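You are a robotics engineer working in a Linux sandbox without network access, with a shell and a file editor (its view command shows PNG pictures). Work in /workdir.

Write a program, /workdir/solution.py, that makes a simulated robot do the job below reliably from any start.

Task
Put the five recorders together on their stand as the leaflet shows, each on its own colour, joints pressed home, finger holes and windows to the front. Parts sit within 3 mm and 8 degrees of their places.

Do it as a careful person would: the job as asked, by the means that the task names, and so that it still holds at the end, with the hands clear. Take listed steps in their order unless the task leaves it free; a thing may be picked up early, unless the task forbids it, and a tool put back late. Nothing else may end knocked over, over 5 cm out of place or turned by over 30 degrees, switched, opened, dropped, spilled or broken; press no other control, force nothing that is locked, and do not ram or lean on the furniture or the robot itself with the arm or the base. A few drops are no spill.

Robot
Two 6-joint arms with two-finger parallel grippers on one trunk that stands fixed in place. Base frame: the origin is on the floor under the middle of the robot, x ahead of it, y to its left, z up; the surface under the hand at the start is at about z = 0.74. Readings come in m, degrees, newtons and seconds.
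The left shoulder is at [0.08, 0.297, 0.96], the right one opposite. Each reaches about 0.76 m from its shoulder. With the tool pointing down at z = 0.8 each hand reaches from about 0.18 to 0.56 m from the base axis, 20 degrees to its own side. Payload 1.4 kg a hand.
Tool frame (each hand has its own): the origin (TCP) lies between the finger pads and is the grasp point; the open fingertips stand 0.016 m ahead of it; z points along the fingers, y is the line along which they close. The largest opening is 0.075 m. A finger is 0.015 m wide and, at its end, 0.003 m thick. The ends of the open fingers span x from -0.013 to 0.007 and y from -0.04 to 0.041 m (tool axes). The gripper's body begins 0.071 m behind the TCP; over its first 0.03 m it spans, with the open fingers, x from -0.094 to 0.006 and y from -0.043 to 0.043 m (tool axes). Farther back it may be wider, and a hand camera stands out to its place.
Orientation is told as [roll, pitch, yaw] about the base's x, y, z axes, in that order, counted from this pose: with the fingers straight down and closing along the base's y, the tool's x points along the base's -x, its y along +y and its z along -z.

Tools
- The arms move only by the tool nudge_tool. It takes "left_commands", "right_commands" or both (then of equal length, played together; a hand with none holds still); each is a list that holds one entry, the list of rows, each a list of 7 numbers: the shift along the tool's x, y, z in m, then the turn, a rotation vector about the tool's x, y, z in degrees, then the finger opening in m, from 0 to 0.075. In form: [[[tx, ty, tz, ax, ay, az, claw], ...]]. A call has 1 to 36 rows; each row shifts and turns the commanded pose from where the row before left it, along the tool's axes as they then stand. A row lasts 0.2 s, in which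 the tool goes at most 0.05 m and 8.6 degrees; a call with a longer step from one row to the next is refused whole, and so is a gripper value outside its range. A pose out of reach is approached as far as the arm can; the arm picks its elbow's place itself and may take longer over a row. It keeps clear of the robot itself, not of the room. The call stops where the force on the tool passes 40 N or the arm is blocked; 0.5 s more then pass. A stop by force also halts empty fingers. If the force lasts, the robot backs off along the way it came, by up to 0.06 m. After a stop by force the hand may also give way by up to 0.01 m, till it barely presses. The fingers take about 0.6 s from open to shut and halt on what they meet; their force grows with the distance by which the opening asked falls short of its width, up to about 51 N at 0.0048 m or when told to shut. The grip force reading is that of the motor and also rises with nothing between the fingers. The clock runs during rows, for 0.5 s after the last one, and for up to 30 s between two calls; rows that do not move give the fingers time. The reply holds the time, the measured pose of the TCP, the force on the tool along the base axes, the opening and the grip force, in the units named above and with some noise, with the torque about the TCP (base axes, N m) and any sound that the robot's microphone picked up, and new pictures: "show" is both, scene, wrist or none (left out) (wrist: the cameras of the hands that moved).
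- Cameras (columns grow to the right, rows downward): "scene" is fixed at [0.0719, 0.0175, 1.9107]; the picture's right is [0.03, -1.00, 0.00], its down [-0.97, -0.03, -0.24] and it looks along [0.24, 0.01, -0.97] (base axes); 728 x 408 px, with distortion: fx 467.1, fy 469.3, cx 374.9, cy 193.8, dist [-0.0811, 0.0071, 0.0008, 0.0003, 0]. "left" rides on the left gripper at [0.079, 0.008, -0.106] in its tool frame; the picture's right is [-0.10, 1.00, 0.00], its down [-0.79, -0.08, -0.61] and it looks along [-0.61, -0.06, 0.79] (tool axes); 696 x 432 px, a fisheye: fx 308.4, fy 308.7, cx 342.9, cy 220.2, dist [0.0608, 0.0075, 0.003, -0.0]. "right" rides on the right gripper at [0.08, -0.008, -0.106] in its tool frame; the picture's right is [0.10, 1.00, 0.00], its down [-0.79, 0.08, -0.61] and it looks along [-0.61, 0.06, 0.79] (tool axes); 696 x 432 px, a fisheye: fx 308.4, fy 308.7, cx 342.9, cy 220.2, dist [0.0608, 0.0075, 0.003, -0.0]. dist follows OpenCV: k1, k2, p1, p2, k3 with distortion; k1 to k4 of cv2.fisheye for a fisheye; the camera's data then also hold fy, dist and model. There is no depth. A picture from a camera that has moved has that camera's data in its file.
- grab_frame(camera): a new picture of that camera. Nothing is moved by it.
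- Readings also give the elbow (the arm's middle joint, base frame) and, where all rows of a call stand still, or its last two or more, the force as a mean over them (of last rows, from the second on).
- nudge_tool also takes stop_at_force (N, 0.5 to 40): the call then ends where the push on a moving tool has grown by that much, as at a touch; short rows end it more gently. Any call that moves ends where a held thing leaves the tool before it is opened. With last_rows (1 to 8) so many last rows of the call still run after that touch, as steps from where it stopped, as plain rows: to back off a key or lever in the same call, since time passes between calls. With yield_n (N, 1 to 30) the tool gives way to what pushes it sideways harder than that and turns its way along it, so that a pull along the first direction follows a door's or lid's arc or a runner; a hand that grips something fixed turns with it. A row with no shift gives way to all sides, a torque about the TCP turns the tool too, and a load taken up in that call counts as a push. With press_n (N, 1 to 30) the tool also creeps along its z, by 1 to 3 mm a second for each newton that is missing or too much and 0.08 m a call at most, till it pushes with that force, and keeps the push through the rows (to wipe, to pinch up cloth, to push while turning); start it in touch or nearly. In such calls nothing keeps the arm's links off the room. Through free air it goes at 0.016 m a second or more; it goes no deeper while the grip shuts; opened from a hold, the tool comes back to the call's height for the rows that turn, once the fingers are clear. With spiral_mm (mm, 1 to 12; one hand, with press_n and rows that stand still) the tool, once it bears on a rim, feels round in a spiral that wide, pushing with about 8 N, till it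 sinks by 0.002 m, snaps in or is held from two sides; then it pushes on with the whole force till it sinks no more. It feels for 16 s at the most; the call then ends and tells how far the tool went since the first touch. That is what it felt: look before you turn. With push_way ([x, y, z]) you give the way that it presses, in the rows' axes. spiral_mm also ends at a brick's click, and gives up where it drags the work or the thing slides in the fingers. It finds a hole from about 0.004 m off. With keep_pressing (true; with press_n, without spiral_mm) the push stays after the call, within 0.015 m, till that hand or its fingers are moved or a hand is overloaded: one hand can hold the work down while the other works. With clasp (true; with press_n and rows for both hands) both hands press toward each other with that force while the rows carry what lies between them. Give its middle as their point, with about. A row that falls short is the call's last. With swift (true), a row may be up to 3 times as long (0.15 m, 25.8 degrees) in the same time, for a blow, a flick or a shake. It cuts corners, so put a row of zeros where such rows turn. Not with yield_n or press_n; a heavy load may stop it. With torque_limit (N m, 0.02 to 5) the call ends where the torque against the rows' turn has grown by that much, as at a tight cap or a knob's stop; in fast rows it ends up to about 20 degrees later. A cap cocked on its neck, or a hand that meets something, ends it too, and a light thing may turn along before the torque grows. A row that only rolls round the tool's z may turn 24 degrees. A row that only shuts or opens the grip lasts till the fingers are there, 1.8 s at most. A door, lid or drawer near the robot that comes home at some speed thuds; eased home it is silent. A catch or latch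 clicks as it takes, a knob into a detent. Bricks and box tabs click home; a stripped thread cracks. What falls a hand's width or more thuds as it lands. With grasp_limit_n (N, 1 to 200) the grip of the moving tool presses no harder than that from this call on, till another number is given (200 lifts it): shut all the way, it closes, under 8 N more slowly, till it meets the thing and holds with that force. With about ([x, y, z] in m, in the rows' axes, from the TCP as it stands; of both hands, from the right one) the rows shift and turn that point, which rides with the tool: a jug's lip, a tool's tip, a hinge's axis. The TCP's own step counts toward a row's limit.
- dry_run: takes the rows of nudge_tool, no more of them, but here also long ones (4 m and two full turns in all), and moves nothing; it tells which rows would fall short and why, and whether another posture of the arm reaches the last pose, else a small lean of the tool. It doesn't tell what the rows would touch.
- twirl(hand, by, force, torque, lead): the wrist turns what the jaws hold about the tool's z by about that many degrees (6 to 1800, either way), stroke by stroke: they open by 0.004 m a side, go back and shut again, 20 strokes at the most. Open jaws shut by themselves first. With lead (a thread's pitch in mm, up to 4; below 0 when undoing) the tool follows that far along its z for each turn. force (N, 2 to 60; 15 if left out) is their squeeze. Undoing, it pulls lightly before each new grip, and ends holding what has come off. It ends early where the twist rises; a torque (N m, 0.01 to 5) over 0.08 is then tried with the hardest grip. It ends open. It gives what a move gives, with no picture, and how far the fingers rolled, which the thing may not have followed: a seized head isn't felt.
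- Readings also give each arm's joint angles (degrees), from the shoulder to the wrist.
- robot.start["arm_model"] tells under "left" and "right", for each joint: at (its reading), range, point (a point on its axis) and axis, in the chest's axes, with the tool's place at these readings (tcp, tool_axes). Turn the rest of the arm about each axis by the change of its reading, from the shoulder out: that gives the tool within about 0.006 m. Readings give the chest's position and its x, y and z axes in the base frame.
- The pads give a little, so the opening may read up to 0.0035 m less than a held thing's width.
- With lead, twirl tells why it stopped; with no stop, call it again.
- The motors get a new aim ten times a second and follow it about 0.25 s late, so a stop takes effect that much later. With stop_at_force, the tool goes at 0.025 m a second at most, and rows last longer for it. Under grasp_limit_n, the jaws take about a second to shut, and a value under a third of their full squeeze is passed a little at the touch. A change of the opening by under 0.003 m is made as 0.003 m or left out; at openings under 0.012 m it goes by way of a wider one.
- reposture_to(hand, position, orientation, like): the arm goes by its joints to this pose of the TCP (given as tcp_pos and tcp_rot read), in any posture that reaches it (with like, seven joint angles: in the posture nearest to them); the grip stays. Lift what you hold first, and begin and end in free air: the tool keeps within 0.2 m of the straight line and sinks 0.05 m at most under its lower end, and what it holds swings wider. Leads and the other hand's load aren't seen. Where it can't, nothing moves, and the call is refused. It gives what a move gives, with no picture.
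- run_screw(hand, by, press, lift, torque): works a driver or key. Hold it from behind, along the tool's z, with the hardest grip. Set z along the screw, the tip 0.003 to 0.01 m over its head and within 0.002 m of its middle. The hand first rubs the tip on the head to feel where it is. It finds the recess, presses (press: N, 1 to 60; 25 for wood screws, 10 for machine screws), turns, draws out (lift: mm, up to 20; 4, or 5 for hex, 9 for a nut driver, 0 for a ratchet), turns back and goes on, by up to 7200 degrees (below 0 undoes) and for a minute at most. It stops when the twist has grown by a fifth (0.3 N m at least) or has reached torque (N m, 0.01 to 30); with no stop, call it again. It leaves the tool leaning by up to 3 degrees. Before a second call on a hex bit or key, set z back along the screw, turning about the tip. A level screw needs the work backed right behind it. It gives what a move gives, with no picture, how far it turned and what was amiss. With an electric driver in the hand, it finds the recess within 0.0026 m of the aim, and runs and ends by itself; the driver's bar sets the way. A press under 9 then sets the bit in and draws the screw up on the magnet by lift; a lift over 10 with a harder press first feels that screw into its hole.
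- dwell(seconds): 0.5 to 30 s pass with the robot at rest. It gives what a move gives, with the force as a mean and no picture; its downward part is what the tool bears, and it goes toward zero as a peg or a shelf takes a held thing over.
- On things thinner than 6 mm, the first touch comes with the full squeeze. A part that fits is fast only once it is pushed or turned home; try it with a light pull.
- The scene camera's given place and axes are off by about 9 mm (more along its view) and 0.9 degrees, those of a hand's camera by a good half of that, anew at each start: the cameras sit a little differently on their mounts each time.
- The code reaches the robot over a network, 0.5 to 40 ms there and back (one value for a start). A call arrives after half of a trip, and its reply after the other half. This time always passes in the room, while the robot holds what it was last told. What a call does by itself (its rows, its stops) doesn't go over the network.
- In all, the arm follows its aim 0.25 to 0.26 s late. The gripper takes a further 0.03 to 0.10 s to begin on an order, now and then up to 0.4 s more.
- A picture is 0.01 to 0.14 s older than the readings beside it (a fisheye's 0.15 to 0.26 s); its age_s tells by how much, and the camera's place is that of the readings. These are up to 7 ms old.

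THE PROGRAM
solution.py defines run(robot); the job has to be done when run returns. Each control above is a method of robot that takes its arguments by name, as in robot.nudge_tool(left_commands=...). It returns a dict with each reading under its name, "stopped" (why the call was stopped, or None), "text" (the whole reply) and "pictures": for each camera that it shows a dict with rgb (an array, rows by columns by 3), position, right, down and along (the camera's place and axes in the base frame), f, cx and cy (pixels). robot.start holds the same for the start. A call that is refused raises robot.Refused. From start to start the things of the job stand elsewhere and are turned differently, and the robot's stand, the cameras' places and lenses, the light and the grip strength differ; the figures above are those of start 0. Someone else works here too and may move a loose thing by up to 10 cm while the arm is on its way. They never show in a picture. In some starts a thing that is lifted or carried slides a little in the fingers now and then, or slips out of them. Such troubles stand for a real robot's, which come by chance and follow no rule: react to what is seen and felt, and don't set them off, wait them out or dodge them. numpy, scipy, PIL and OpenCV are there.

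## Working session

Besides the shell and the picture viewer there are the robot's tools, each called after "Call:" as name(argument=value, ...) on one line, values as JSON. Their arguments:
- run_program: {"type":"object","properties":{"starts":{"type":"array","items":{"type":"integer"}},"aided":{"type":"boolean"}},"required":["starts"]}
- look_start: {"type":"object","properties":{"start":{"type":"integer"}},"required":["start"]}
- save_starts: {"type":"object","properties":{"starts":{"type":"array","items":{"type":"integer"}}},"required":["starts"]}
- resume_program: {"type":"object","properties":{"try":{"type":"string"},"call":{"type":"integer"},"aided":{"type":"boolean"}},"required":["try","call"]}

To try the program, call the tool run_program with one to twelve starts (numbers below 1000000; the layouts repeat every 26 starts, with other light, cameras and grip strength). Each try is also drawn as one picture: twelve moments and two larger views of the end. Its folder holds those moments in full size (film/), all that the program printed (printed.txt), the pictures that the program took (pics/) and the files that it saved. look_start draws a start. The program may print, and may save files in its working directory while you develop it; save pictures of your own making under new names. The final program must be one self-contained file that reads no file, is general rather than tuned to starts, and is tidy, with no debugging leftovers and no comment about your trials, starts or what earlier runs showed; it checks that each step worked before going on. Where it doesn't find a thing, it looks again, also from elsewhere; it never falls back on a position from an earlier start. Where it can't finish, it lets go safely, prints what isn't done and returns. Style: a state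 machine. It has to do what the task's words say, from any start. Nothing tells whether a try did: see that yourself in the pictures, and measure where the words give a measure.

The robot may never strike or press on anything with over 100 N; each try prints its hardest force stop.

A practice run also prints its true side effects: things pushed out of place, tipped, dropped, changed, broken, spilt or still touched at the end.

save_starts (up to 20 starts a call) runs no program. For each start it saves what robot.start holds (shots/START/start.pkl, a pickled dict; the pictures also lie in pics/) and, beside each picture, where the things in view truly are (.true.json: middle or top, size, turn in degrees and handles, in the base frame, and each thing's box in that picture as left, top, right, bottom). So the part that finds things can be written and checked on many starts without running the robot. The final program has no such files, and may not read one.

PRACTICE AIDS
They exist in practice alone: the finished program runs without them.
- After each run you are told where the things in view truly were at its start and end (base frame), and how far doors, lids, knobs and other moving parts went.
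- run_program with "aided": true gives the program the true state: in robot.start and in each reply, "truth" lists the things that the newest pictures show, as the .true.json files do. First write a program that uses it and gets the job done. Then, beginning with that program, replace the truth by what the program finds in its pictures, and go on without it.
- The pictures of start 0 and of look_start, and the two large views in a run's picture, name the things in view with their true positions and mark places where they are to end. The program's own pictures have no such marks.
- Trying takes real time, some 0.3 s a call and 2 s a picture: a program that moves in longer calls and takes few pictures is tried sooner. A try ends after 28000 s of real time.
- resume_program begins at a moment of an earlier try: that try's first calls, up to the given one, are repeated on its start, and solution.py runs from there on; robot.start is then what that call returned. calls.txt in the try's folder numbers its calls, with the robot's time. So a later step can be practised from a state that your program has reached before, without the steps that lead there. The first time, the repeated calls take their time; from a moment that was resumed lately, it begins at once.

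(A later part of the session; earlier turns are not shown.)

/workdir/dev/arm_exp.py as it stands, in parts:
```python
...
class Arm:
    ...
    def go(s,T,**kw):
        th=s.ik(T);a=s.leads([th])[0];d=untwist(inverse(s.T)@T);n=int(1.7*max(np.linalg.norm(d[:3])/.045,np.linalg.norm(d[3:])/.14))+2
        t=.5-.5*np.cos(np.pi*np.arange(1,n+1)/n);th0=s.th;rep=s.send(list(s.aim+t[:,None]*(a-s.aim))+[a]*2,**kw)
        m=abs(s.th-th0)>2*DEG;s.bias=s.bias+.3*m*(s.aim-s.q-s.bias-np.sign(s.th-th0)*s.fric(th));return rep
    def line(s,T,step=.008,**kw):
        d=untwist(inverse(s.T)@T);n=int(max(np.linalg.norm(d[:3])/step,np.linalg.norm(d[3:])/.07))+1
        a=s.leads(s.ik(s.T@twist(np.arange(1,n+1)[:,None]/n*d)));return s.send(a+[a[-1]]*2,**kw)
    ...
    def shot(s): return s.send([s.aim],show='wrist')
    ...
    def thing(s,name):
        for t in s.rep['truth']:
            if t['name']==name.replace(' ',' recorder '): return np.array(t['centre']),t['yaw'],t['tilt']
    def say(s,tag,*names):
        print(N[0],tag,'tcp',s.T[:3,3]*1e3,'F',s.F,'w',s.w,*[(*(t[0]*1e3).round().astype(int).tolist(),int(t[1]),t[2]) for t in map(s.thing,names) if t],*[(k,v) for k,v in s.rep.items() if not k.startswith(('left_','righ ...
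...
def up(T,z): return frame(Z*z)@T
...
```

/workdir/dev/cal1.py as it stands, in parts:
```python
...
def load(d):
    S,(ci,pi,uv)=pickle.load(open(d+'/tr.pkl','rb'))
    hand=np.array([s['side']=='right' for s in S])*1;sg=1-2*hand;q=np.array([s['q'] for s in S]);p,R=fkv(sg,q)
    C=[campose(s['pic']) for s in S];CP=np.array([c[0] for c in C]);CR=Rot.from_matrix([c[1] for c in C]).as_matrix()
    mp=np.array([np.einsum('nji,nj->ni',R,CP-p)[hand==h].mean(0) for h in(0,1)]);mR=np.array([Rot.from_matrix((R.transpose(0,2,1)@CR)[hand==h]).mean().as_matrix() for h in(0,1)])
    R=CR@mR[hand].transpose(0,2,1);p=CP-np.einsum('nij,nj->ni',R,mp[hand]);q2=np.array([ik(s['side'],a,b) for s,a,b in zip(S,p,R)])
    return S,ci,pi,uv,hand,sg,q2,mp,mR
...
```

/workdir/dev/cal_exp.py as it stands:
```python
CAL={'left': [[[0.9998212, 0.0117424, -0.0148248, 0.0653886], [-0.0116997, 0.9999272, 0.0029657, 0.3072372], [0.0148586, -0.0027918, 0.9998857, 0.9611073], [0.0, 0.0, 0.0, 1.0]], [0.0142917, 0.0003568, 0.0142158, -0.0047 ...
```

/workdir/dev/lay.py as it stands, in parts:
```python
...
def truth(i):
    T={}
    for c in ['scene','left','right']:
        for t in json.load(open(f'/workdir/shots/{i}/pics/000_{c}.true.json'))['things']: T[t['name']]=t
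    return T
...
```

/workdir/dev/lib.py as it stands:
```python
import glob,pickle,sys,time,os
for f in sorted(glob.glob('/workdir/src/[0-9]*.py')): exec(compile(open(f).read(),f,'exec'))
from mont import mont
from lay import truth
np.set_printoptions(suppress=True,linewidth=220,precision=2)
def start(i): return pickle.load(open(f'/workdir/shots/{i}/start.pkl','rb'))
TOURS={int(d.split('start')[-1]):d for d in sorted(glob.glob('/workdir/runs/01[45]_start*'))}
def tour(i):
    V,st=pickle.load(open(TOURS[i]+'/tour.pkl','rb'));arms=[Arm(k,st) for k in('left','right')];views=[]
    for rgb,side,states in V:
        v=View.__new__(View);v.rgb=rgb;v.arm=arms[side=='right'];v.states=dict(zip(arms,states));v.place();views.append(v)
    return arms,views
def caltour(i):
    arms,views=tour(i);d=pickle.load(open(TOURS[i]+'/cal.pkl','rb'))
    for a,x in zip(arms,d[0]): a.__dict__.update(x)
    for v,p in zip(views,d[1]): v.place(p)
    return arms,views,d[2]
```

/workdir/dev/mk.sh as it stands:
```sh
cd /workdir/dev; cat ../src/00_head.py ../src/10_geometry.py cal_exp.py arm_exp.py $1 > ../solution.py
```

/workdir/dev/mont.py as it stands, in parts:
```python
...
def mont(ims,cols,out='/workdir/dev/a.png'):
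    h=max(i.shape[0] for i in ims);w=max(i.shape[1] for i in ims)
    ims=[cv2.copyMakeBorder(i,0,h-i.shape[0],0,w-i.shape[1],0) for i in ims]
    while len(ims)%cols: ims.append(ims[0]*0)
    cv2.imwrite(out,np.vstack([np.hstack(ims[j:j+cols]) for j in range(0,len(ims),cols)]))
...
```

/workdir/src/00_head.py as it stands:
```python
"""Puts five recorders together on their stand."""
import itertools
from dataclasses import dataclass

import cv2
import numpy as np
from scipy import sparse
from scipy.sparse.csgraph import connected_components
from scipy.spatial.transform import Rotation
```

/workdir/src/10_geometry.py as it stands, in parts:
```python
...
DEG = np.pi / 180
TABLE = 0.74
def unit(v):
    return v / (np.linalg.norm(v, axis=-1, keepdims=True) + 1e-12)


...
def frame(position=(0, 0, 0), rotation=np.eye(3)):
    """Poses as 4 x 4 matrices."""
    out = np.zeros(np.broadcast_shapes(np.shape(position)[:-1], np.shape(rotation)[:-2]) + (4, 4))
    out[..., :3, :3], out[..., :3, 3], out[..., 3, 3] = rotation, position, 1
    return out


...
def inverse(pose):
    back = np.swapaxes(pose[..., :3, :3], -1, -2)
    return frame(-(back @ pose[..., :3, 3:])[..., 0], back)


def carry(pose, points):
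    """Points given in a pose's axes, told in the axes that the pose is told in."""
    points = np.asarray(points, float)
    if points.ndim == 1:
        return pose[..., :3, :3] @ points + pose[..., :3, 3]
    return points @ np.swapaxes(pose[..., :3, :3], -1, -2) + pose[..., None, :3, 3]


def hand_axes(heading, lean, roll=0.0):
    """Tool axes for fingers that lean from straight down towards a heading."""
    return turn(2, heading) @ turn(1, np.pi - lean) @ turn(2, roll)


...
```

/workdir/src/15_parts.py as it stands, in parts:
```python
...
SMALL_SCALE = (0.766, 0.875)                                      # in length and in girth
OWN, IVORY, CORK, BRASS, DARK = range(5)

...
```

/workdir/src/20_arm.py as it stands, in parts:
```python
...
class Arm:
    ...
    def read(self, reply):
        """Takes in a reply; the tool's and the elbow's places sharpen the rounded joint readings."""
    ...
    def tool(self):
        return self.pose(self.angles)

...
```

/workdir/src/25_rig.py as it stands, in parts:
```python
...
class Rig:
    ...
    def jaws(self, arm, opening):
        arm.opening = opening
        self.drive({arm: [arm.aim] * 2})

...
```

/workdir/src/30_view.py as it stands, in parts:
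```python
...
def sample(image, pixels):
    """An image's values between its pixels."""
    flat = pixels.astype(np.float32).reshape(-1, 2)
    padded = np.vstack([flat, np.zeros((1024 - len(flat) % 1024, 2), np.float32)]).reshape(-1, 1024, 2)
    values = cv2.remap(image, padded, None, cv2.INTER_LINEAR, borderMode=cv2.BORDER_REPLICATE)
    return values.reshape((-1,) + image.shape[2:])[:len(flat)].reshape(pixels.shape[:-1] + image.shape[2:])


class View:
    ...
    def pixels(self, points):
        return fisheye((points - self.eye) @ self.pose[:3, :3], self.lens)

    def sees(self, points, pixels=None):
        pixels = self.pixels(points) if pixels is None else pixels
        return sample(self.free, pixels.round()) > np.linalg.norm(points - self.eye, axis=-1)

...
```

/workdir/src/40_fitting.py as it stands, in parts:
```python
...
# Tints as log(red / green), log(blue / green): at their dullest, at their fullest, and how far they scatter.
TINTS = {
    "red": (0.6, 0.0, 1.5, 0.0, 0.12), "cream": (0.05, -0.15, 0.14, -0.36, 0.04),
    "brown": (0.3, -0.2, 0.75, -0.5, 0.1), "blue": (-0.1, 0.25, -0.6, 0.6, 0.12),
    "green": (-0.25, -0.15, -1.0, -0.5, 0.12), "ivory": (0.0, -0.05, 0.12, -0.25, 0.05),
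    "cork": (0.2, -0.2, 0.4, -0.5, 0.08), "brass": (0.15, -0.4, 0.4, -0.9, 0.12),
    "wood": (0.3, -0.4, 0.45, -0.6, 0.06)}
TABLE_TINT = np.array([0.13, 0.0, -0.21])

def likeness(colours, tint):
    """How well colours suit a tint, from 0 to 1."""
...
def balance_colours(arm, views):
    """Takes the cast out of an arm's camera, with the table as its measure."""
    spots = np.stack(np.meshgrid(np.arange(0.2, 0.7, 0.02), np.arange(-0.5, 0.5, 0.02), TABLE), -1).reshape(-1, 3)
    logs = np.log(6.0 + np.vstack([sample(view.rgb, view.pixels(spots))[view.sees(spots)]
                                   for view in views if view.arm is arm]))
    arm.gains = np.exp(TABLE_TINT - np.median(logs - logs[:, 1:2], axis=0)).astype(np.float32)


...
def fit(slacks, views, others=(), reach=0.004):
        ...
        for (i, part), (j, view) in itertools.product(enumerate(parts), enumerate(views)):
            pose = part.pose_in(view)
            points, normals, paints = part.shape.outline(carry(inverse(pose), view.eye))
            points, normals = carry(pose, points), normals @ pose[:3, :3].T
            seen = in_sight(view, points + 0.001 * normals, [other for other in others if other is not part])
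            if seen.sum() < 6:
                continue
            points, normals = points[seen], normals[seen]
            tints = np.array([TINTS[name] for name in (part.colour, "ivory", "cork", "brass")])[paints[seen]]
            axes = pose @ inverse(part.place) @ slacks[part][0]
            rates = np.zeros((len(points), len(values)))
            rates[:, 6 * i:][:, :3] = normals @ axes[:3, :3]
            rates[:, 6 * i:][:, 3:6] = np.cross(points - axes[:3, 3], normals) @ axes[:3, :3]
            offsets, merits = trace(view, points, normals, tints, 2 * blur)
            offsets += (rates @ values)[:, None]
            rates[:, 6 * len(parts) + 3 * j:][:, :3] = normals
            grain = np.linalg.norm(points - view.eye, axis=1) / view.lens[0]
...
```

View /workdir/dev/a.png

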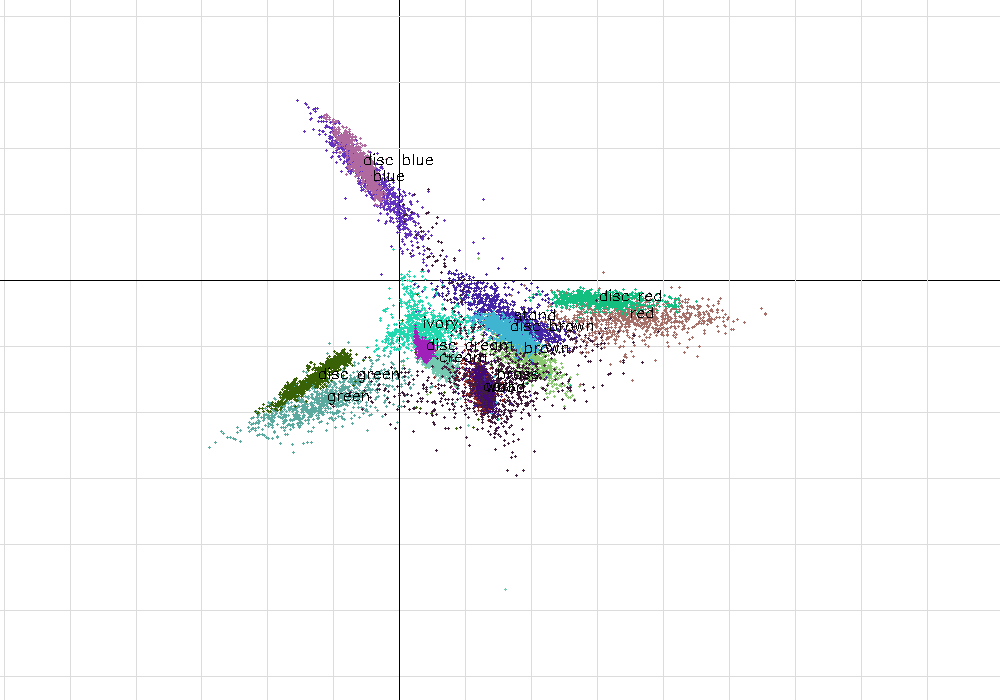

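```bash
cd /workdir/src; python3 - <<'E'
s=open('40_fitting.py').read()
a=s.index('TINTS = {');b=s.index('TABLE_TINT')
s=s[:a]+'''TINTS = {
    "red": (0.52, -0.1, 1.0, -0.1, 0.06), "cream": (0.06, -0.2, 0.16, -0.29, 0.045),
    "brown": (0.3, -0.19, 0.5, -0.32, 0.05), "blue": (0.04, 0.15, -0.26, 0.52, 0.06),
    "green": (-0.08, -0.26, -0.48, -0.44, 0.06), "ivory": (0.0, -0.1, 0.15, -0.18, 0.07),
    "wood": (0.22, -0.27, 0.28, -0.45, 0.06)}
'''+s[b:]
s=s.replace('(part.colour, "ivory", "cork", "brass")','(part.colour, "ivory", "wood")')
open('40_fitting.py','w').write(s)
s=open('15_parts.py').read()
s=s.replace('OWN, IVORY, CORK, BRASS, DARK = range(5)','OWN, IVORY, WOOD, DARK = range(4)').replace('CORK','WOOD').replace('BRASS','WOOD')
open('15_parts.py','w').write(s)
E
cd ../dev; cat > p9.py <<'E'
from vis import *
ims=[]
xs=np.arange(.85,.13,-.004);ys=np.arange(.64,-.64,-.004);G=np.stack(np.meshgrid(xs,ys,[.755,.775,.795],indexing='ij'),-1)
for i in TOURS:
    arms,views,P=caltour(i);ref=pickle.load(open(TOURS[i]+'/ref.pkl','rb'));g=carry(ref['W'],G);num=0;den=0
    for a in arms: balance_colours(a,views)
    for v in views:
        c=cv2.GaussianBlur(v.rgb*v.arm.gains,(0,0),1.0);like=likeness(c,np.float32(TINTS['cream']));L=np.log(c.mean(-1)+25)
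        e=np.hypot(cv2.Sobel(L,-1,1,0),cv2.Sobel(L,-1,0,1))/8;e=e-cv2.blur(e,(11,11));e=np.clip((e-.003)/.008,0,1)*cv2.erode(like,np.ones((7,7)))
        m=cv2.dilate(cv2.blur(e,(3,3)),cv2.getStructuringElement(cv2.MORPH_ELLIPSE,(21,21)))*like
        uv=v.pixels(g);w=v.sees(g,uv)/((g-v.eye)**2).sum(-1);num=num+w*sample(m,uv);den=den+w
    im=(num/(den+2)*600).clip(0,255).astype(np.uint8);im=cv2.resize(im,None,fx=1.5,fy=1.5)
    for n in('foot','head'):
        x,y,_=truth(i)['cream recorder '+n]['centre'];cv2.circle(im,(int((.64-y)/.004*1.5),int((.85-x)/.004*1.5)),14 if n=='foot' else 28,(0,255,0))
    ims.append(im)
mont(ims,4)
E
time python3 p9.py
```

```text
real	0m10.792s
user	0m11.120s
sys	0m0.194s
```

View /workdir/dev/a.png

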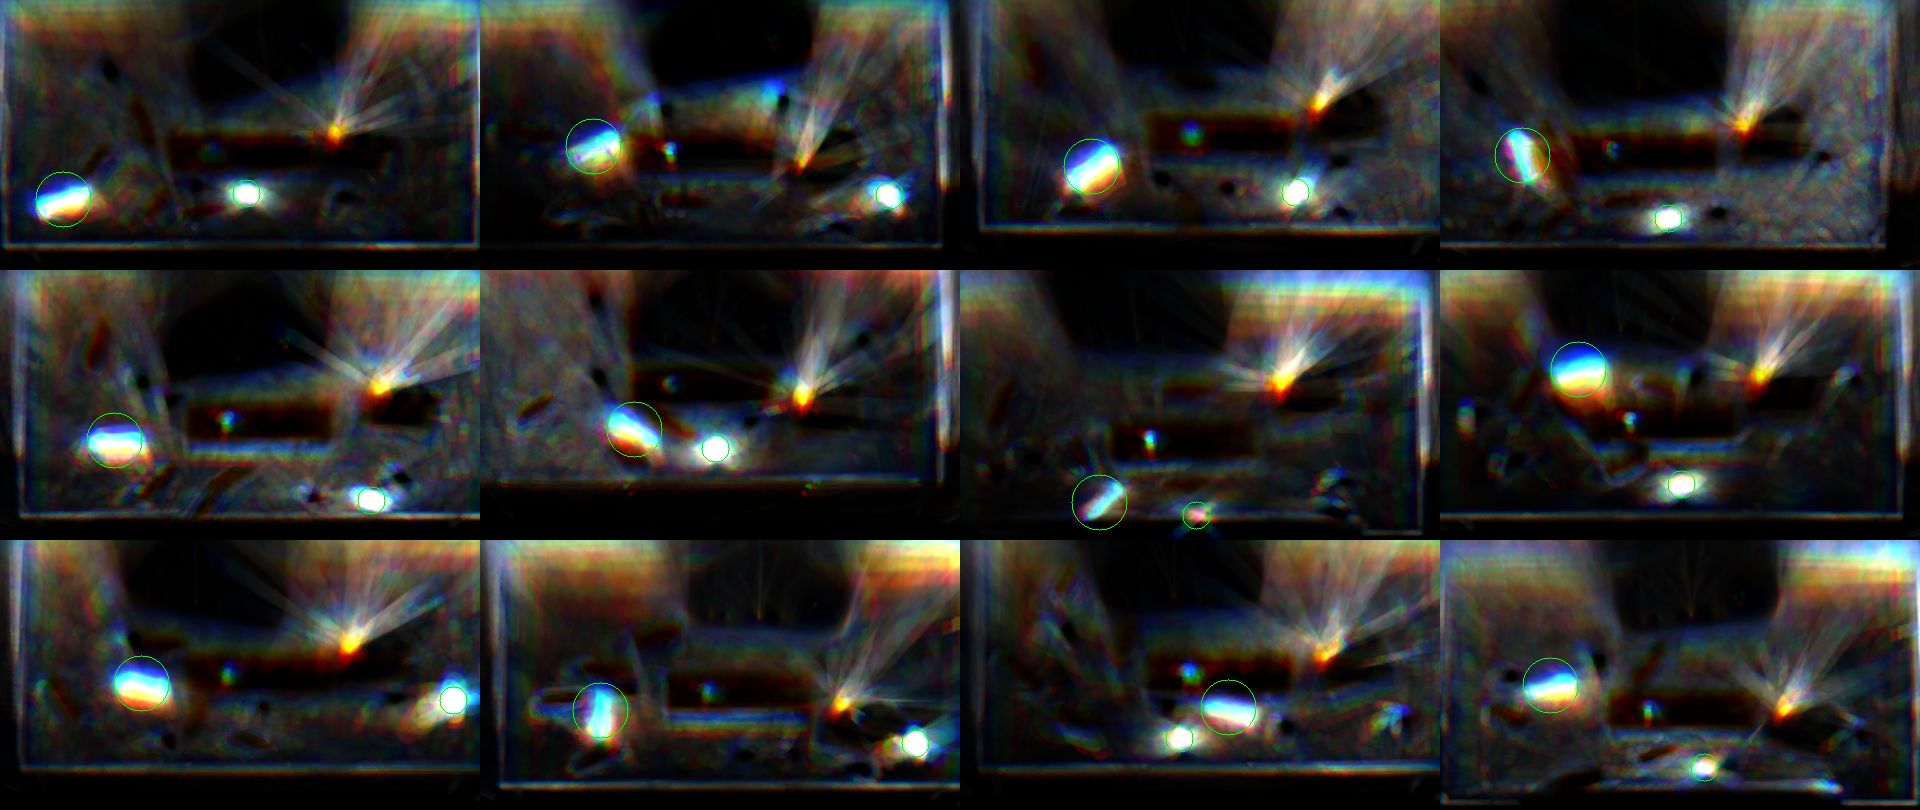

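```bash
cd /workdir/dev; cat > exp11.py <<'E'
RESUME=None
def work(robot,L,R):
    n='brown head'
    def pose(s,th,deep=0):
        c,yaw,_=L.thing(n);a=yaw*DEG;ax=-np.array([np.cos(a),np.sin(a),0])
        return frame(c+ax*(s-.061)+(.003-deep)*Z,hand_axes(a+np.pi,(th-90)*DEG))
    L.go(tool([.32,.12,.9],-90,10),grip=.045);L.shot();L.go(up(pose(.05,90),.05));L.shot();L.say('seen',n)
    for th,ss in((90,(50,40,30,22,14,6,58,66,72,78,88,100)),(60,(60,50,40,30)),(45,(30,40,50,60,70,80,88))):
        out=[]
        for s in ss:
            T=pose(s*.001,th);L.line(T);L.jaws(0);w=L.w;e=carry(inverse(L.T),T[:3,3]);L.jaws(.042);out.append((s,w,round(e[0]*1e3),round(e[2]*1e3)))
        print(th,out);L.shot();L.say('after',n)
    for s,th in((.045,55),):
        T=pose(s,th);L.line(T);L.jaws(0);L.line(up(L.T,.12));L.shot();L.say('lift',n)
        T=tool([.36,.16,.74+s],-25,th);L.go(up(T,.1));L.line(up(T,.01));L.shot();L.say('over',n);L.line(up(T,-.002),step=.003);L.shot();L.say('down',n);L.jaws(.05);L.line(L.T@frame(-.06*Z));L.shot();L.say('free',n)
E
sh mk.sh exp11.py
```

```text
(no output)
```

Call:
run_program(starts=[0], aided=true)

```text
start 0: the program crashed; ended at 14 s after 7 calls; force stops 0; side effects: recorder brown head is still touched; picture: runs/017_start0/film.png
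truly, at the start (base frame, m): red recorder foot middle [0.559, 0.145, 0.765], turned -79.0 degrees; cream recorder foot middle [0.329, -0.451, 0.773], turned 69.0 degrees; brown recorder foot middle [0.582, -0.168, 0.773], turned 125.0 degrees; blue recorder foot middle [0.235, 0.277, 0.773], turned 35.0 degrees; green recorder foot middle [0.248, -0.316, 0.765], turned -128.0 degrees; red recorder body middle [0.376, -0.283, 0.817], turned -46.0 degrees; red recorder head middle [0.258, 0.206, 0.753], turned 20.0 degrees; cream recorder body middle [0.419, -0.218, 0.835], turned -83.0 degrees; cream recorder head middle [0.46, 0.338, 0.755], turned 111.0 degrees; brown recorder body middle [0.487, -0.329, 0.835], turned -38.0 degrees; brown recorder head middle [0.317, 0.098, 0.755], turned 82.0 degrees; blue recorder body middle [0.453, -0.274, 0.835], turned -68.0 degrees; blue recorder head middle [0.504, 0.53, 0.755], turned 74.0 degrees; green recorder body middle [0.411, -0.339, 0.817], turned -30.0 degrees; green recorder head middle [0.309, 0.391, 0.753], turned -79.0 degrees; drying board middle [0.423, -0.292, 0.762], turned -58.0 degrees
truly, at the end (base frame, m): red recorder foot middle [0.559, 0.145, 0.765], turned -79.0 degrees; cream recorder foot middle [0.329, -0.451, 0.773], turned 69.0 degrees; brown recorder foot middle [0.582, -0.168, 0.773], turned 125.0 degrees; blue recorder foot middle [0.235, 0.277, 0.773], turned 35.0 degrees; green recorder foot middle [0.248, -0.316, 0.765], turned -128.0 degrees; red recorder body middle [0.376, -0.283, 0.817], turned -46.0 degrees; red recorder head middle [0.258, 0.206, 0.753], turned 20.0 degrees; cream recorder body middle [0.419, -0.218, 0.835], turned -83.0 degrees; cream recorder head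 middle [0.46, 0.338, 0.755], turned 111.0 degrees; brown recorder body middle [0.487, -0.329, 0.835], turned -38.0 degrees; brown recorder head middle [0.318, 0.098, 0.755], turned -8.0 degrees; blue recorder body middle [0.453, -0.274, 0.835], turned -68.0 degrees; blue recorder head middle [0.504, 0.53, 0.755], turned 74.0 degrees; green recorder body middle [0.411, -0.339, 0.817], turned -30.0 degrees; green recorder head middle [0.309, 0.391, 0.753], turned -79.0 degrees; recorder stand middle [0.45, 0.05, 0.773], turned -90.0 degrees
4 seen tcp [316.3 108.4 806.6] F [ 1.1 -0.6  3.6] w 0.0449 (317, 98, 755, 82, 89)
time 11.325583219528198
Traceback (most recent call last):
  File "solution.py", line 212, in run
    try: work(robot,*ARMS)
         ~~~~^^^^^^^^^^^^^
  File "solution.py", line 224, in work
    T=pose(s*.001,th);L.line(T);L.jaws(0);w=L.w;e=carry(inverse(L.T),T[:3,3]);L.jaws(.042);out.append((s,w,round(e[0]*1e3),round(e[2]*1e3)))
                      ~~~~~~^^^
  File "solution.py", line 177, in line
    a=s.leads(s.ik(s.T@twist(np.arange(1,n+1)[:,None]/n*d)));return s.send(a+[a[-1]]*2,**kw)
              ~~~~^^^^^^^^^^^^^^^^^^^^^^^^^^^^^^^^^^^^^^^^^
  File "solution.py", line 148, in ik
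    th=joint_angles(inverse(s.base)@T);assert np.all(joint_margin(th)>0),np.degrees(th);return th
                                              ~~~~~~^^^^^^^^^^^^^^^^^^^^
AssertionError: [[-44.2  35.  115.6  31.2   0.9  57. ]
 [-44.4  34.7 116.   31.    0.8  60.7]
 [-44.6  34.5 116.4  30.8   0.8  64.4]
 [-44.8  34.3 116.9  30.6   0.7  68.2]
 [-44.9  34.  117.3  30.3   0.7  71.9]
 [-45.1  33.7 117.8  30.    0.7  75.7]
 [-45.1  33.4 118.3  29.8   0.6  79.6]
 [-45.2  33.1 118.9  29.5   0.6  83.5]
 [-45.2  32.8 119.4  29.2   0.6  87.4]
 [-45.1  32.6 119.9  28.9   0.5  91.3]
 [-45.1  32.3 120.5  28.7   0.5  95.3]
 [-45.   32.  121.   28.4   0.5  99.3]
 [-44.8  31.7 121.5  28.1   0.5 103.4]
 [-44.6  31.4 122.   27.8   0.4 107.5]
 [-44.4  31.1 122.5  27.5   0.4 111.6]
 [-44.1  30.9 122.9  27.3   0.4 115.8]
 [-43.8  30.7 123.4  27.    0.4 120. ]
 [-43.5  30.4 123.8  26.8   0.4 124.3]
 [-43.1  30.2 124.1  26.6   0.4 128.6]
 [-42.7  30.1 124.5  26.4   0.4 132.9]
 [-42.2  29.9 124.7  26.2   0.4 137.3]
 [-41.8  29.8 125.   26.    0.4 141.7]
 [-41.2  29.7 125.2  25.9   0.4 146.1]]
```

```bash
cd /workdir/dev; sed -i 's/a=yaw\*DEG;/a=82*DEG;/' exp11.py; sh mk.sh exp11.py
```

```text
(no output)
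```

Call:
run_program(starts=[0], aided=true)

```text
start 0: the program ran to its end; ended at 127 s after 88 calls; force stops 0; side effects: none; picture: runs/018_start0/film.png
truly, at the start (base frame, m): red recorder foot middle [0.559, 0.145, 0.765], turned -79.0 degrees; cream recorder foot middle [0.329, -0.451, 0.773], turned 69.0 degrees; brown recorder foot middle [0.582, -0.168, 0.773], turned 125.0 degrees; blue recorder foot middle [0.235, 0.277, 0.773], turned 35.0 degrees; green recorder foot middle [0.248, -0.316, 0.765], turned -128.0 degrees; red recorder body middle [0.376, -0.283, 0.817], turned -46.0 degrees; red recorder head middle [0.258, 0.206, 0.753], turned 20.0 degrees; cream recorder body middle [0.419, -0.218, 0.835], turned -83.0 degrees; cream recorder head middle [0.46, 0.338, 0.755], turned 111.0 degrees; brown recorder body middle [0.487, -0.329, 0.835], turned -38.0 degrees; brown recorder head middle [0.317, 0.098, 0.755], turned 82.0 degrees; blue recorder body middle [0.453, -0.274, 0.835], turned -68.0 degrees; blue recorder head middle [0.504, 0.53, 0.755], turned 74.0 degrees; green recorder body middle [0.411, -0.339, 0.817], turned -30.0 degrees; green recorder head middle [0.309, 0.391, 0.753], turned -79.0 degrees; drying board middle [0.423, -0.292, 0.762], turned -58.0 degrees
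truly, at the end (base frame, m): red recorder foot middle [0.559, 0.145, 0.765], turned -79.0 degrees; cream recorder foot middle [0.329, -0.451, 0.773], turned 69.0 degrees; brown recorder foot middle [0.582, -0.168, 0.773], turned 125.0 degrees; blue recorder foot middle [0.235, 0.277, 0.773], turned 35.0 degrees; green recorder foot middle [0.248, -0.316, 0.765], turned -128.0 degrees; red recorder body middle [0.376, -0.283, 0.817], turned -46.0 degrees; red recorder head middle [0.258, 0.206, 0.753], turned 20.0 degrees; cream recorder body middle [0.419, -0.218, 0.835], turned -83.0 degrees; cream recorder head middle [0.46, 0.338, 0.755], turned 111.0 degrees; brown recorder body middle [0.487, -0.329, 0.835], turned -38.0 degrees; brown recorder head middle [0.366, 0.157, 0.801], turned 143.0 degrees; blue recorder body middle [0.453, -0.274, 0.835], turned -68.0 degrees; blue recorder head middle [0.504, 0.53, 0.755], turned 74.0 degrees; green recorder body middle [0.411, -0.339, 0.817], turned -30.0 degrees; green recorder head middle [0.309, 0.391, 0.753], turned -79.0 degrees; recorder stand middle [0.45, 0.05, 0.773], turned -90.0 degrees
4 seen tcp [316.3 108.4 806.6] F [ 1.1 -0.6  3.6] w 0.0449 (317, 98, 755, 82, 89)
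90 [(50, 0.0251, -2, -1), (40, 0.0248, -2, -1), (30, 0.0246, -2, -1), (22, 0.0248, 0, -1), (14, 0.029, -2, -1), (6, 0.0288, -2, -1), (58, 0.0249, 1, 0), (66, 0.0286, 1, 0), (72, 0.0287, 2, 0), (78, 0.0288, 2, 0), (88, 0.0288, 1, 0), (100, 0.0249, 2, 0)]
41 after tcp [312.2  54.4 758.8] F [0.9 0.2 0. ] w 0.0419 (320, 96, 755, -17, 90)
60 [(60, 0.0294, 9, 6), (50, 0.0274, -1, 1), (40, 0.0263, -1, 0), (30, 0.0255, -1, 0)]
54 after tcp [331.4 134.5 759. ] F [ 1.6 -5.4 -2.2] w 0.0426 (326, 105, 755, -9, 90)
45 [(30, 0.0259, -3, 13), (40, 0.026, -11, 10), (50, 0.026, -14, 8), (60, 0.0, -27, 14), (70, 0.0, -30, 10), (80, 0.0276, -16, 8), (88, 0.0288, -14, 8)]
76 after tcp [328.1  77.4 773.8] F [-4.7  9.7  7.7] w 0.0419 (333, 101, 755, -10, 90)
80 lift tcp [336.7 121.4 875.3] F [ 0.2 -0.2 -3.4] w 0.0265 (333, 101, 872, -9, 90)
83 over tcp [354.1 160.3 791.7] F [0.5 0.9 3.6] w 0.0265 (356, 158, 807, 143, 1)
85 down tcp [363.5 160.1 785.4] F [-2.7  0.6  4.9] w 0.0265 (364, 156, 801, 143, 2)
88 free tcp [319.3 180.6 819.9] F [ 3.7 -1.6 -5.8] w 0.0504 (366, 157, 801, 143, 0)
time 104.9943630695343
```

```bash
cd /workdir/dev
cat > p10.py <<'E'
from vis import *
L=pickle.load(open('../runs/012_start0/log.pkl','rb'))[0]
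print({t['name']:t for s in L for t in s['truth'] if t['name'].split()[-1] not in KINDS})
ims=[]
for i in TOURS:
    arms,views,P=caltour(i);ref=pickle.load(open(TOURS[i]+'/ref.pkl','rb'));P=carry(inverse(ref['W']),P)
    Q=P[(P[:,0]>.45)&(P[:,0]<.98)&(abs(P[:,1])<.55)&(P[:,2]>.75)&(P[:,2]<1.1)];A=np.c_[Q[:,1:]-[0,TABLE],np.ones(len(Q))];idx=np.random.default_rng(0).integers(len(Q),size=(300,3))
    C=(np.linalg.pinv(A[idx])@Q[idx,:1])[...,0];R=abs(Q[:,0]-C@A.T)<.003;m=R[R.sum(1).argmax()];c=np.linalg.lstsq(A[m],Q[m,0],rcond=None)[0]
    n=unit(np.array([1,-c[0],-c[1]]));y=unit(np.cross(Z,n));F=frame([c[2],0,TABLE],np.column_stack([n,y,np.cross(n,y)]));q=carry(inverse(F),Q[m])
    print(i,len(Q),m.sum(),'x0 %.3f yaw %.1f lean %.1f'%(c[2],np.arctan2(n[1],n[0])/DEG,np.arcsin(n[2])/DEG),q.min(0)*1e3,q.max(0)*1e3,np.ptp(q[:,1]).round(3))
    g=carry(ref['W']@F,np.stack(np.meshgrid(0,(q[:,1].min()+q[:,1].max())/2+np.arange(.24,-.24,-.001),np.arange(.32,-.02,-.001),indexing='ij'),-1)[0].transpose(1,0,2))
    A=[np.where(v.sees(g)[...,None],sample(v.rgb,v.pixels(g)),np.nan) for v in views];ims.append(np.nan_to_num(np.nanmedian(A,0)).astype(np.uint8)[...,::-1])
mont(ims[:4],4)
E
python3 p10.py 2>/dev/null
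```

```text
{'drying board': {'name': 'drying board', 'centre': [0.423, -0.292, 0.762], 'size': [0.184, 0.124, 0.044], 'yaw': -58.0, 'tilt': 0, 'foot_top_z': [0.74, 0.784]}, 'recorder stand': {'name': 'recorder stand', 'centre': [0.45, 0.05, 0.773], 'size': [0.38, 0.09, 0.067], 'yaw': -90.0, 'tilt': 0, 'foot_top_z': [0.74, 0.807]}}
1 547 500 x0 0.605 yaw 19.7 lean -30.0 [  -2.58 -307.41   17.45] [  2.52 101.47 311.45] 0.409
0 559 507 x0 0.659 yaw 10.2 lean -30.0 [  -2.69 -246.37   22.72] [  2.92 164.95 302.14] 0.411
11 561 496 x0 0.691 yaw -0.8 lean -29.9 [  -2.47 -179.42   18.27] [  3.02 228.98 302.37] 0.408
13 487 452 x0 0.613 yaw 8.2 lean -30.1 [  -2.62 -120.54   15.75] [  3.18 292.31 307.18] 0.413
18 588 534 x0 0.590 yaw 9.4 lean -30.1 [  -2.62 -222.89   17.71] [  2.48 186.54 302.43] 0.409
20 538 478 x0 0.641 yaw -2.1 lean -30.0 [  -2.97 -205.97   14.18] [  2.58 202.76 301.76] 0.409
21 484 421 x0 0.637 yaw -3.4 lean -30.0 [ -2.73 -56.4   16.68] [  2.63 352.94 303.72] 0.409
22 480 425 x0 0.652 yaw -6.8 lean -30.1 [ -2.85 -62.8   13.28] [  2.76 346.44 301.31] 0.409
24 529 457 x0 0.640 yaw -10.8 lean -30.0 [ -3.31 -99.48  18.16] [  3.03 308.72 302.49] 0.408
4 545 484 x0 0.628 yaw -2.3 lean -30.0 [  -3.22 -328.27   25.59] [  2.87  84.45 309.74] 0.413
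6 482 414 x0 0.682 yaw 3.3 lean -29.9 [  -2.43 -156.17   21.55] [  2.87 253.07 308.75] 0.409
9 599 544 x0 0.627 yaw 6.0 lean -30.0 [  -2.56 -258.02   12.45] [  2.79 160.17 303.19] 0.418
```

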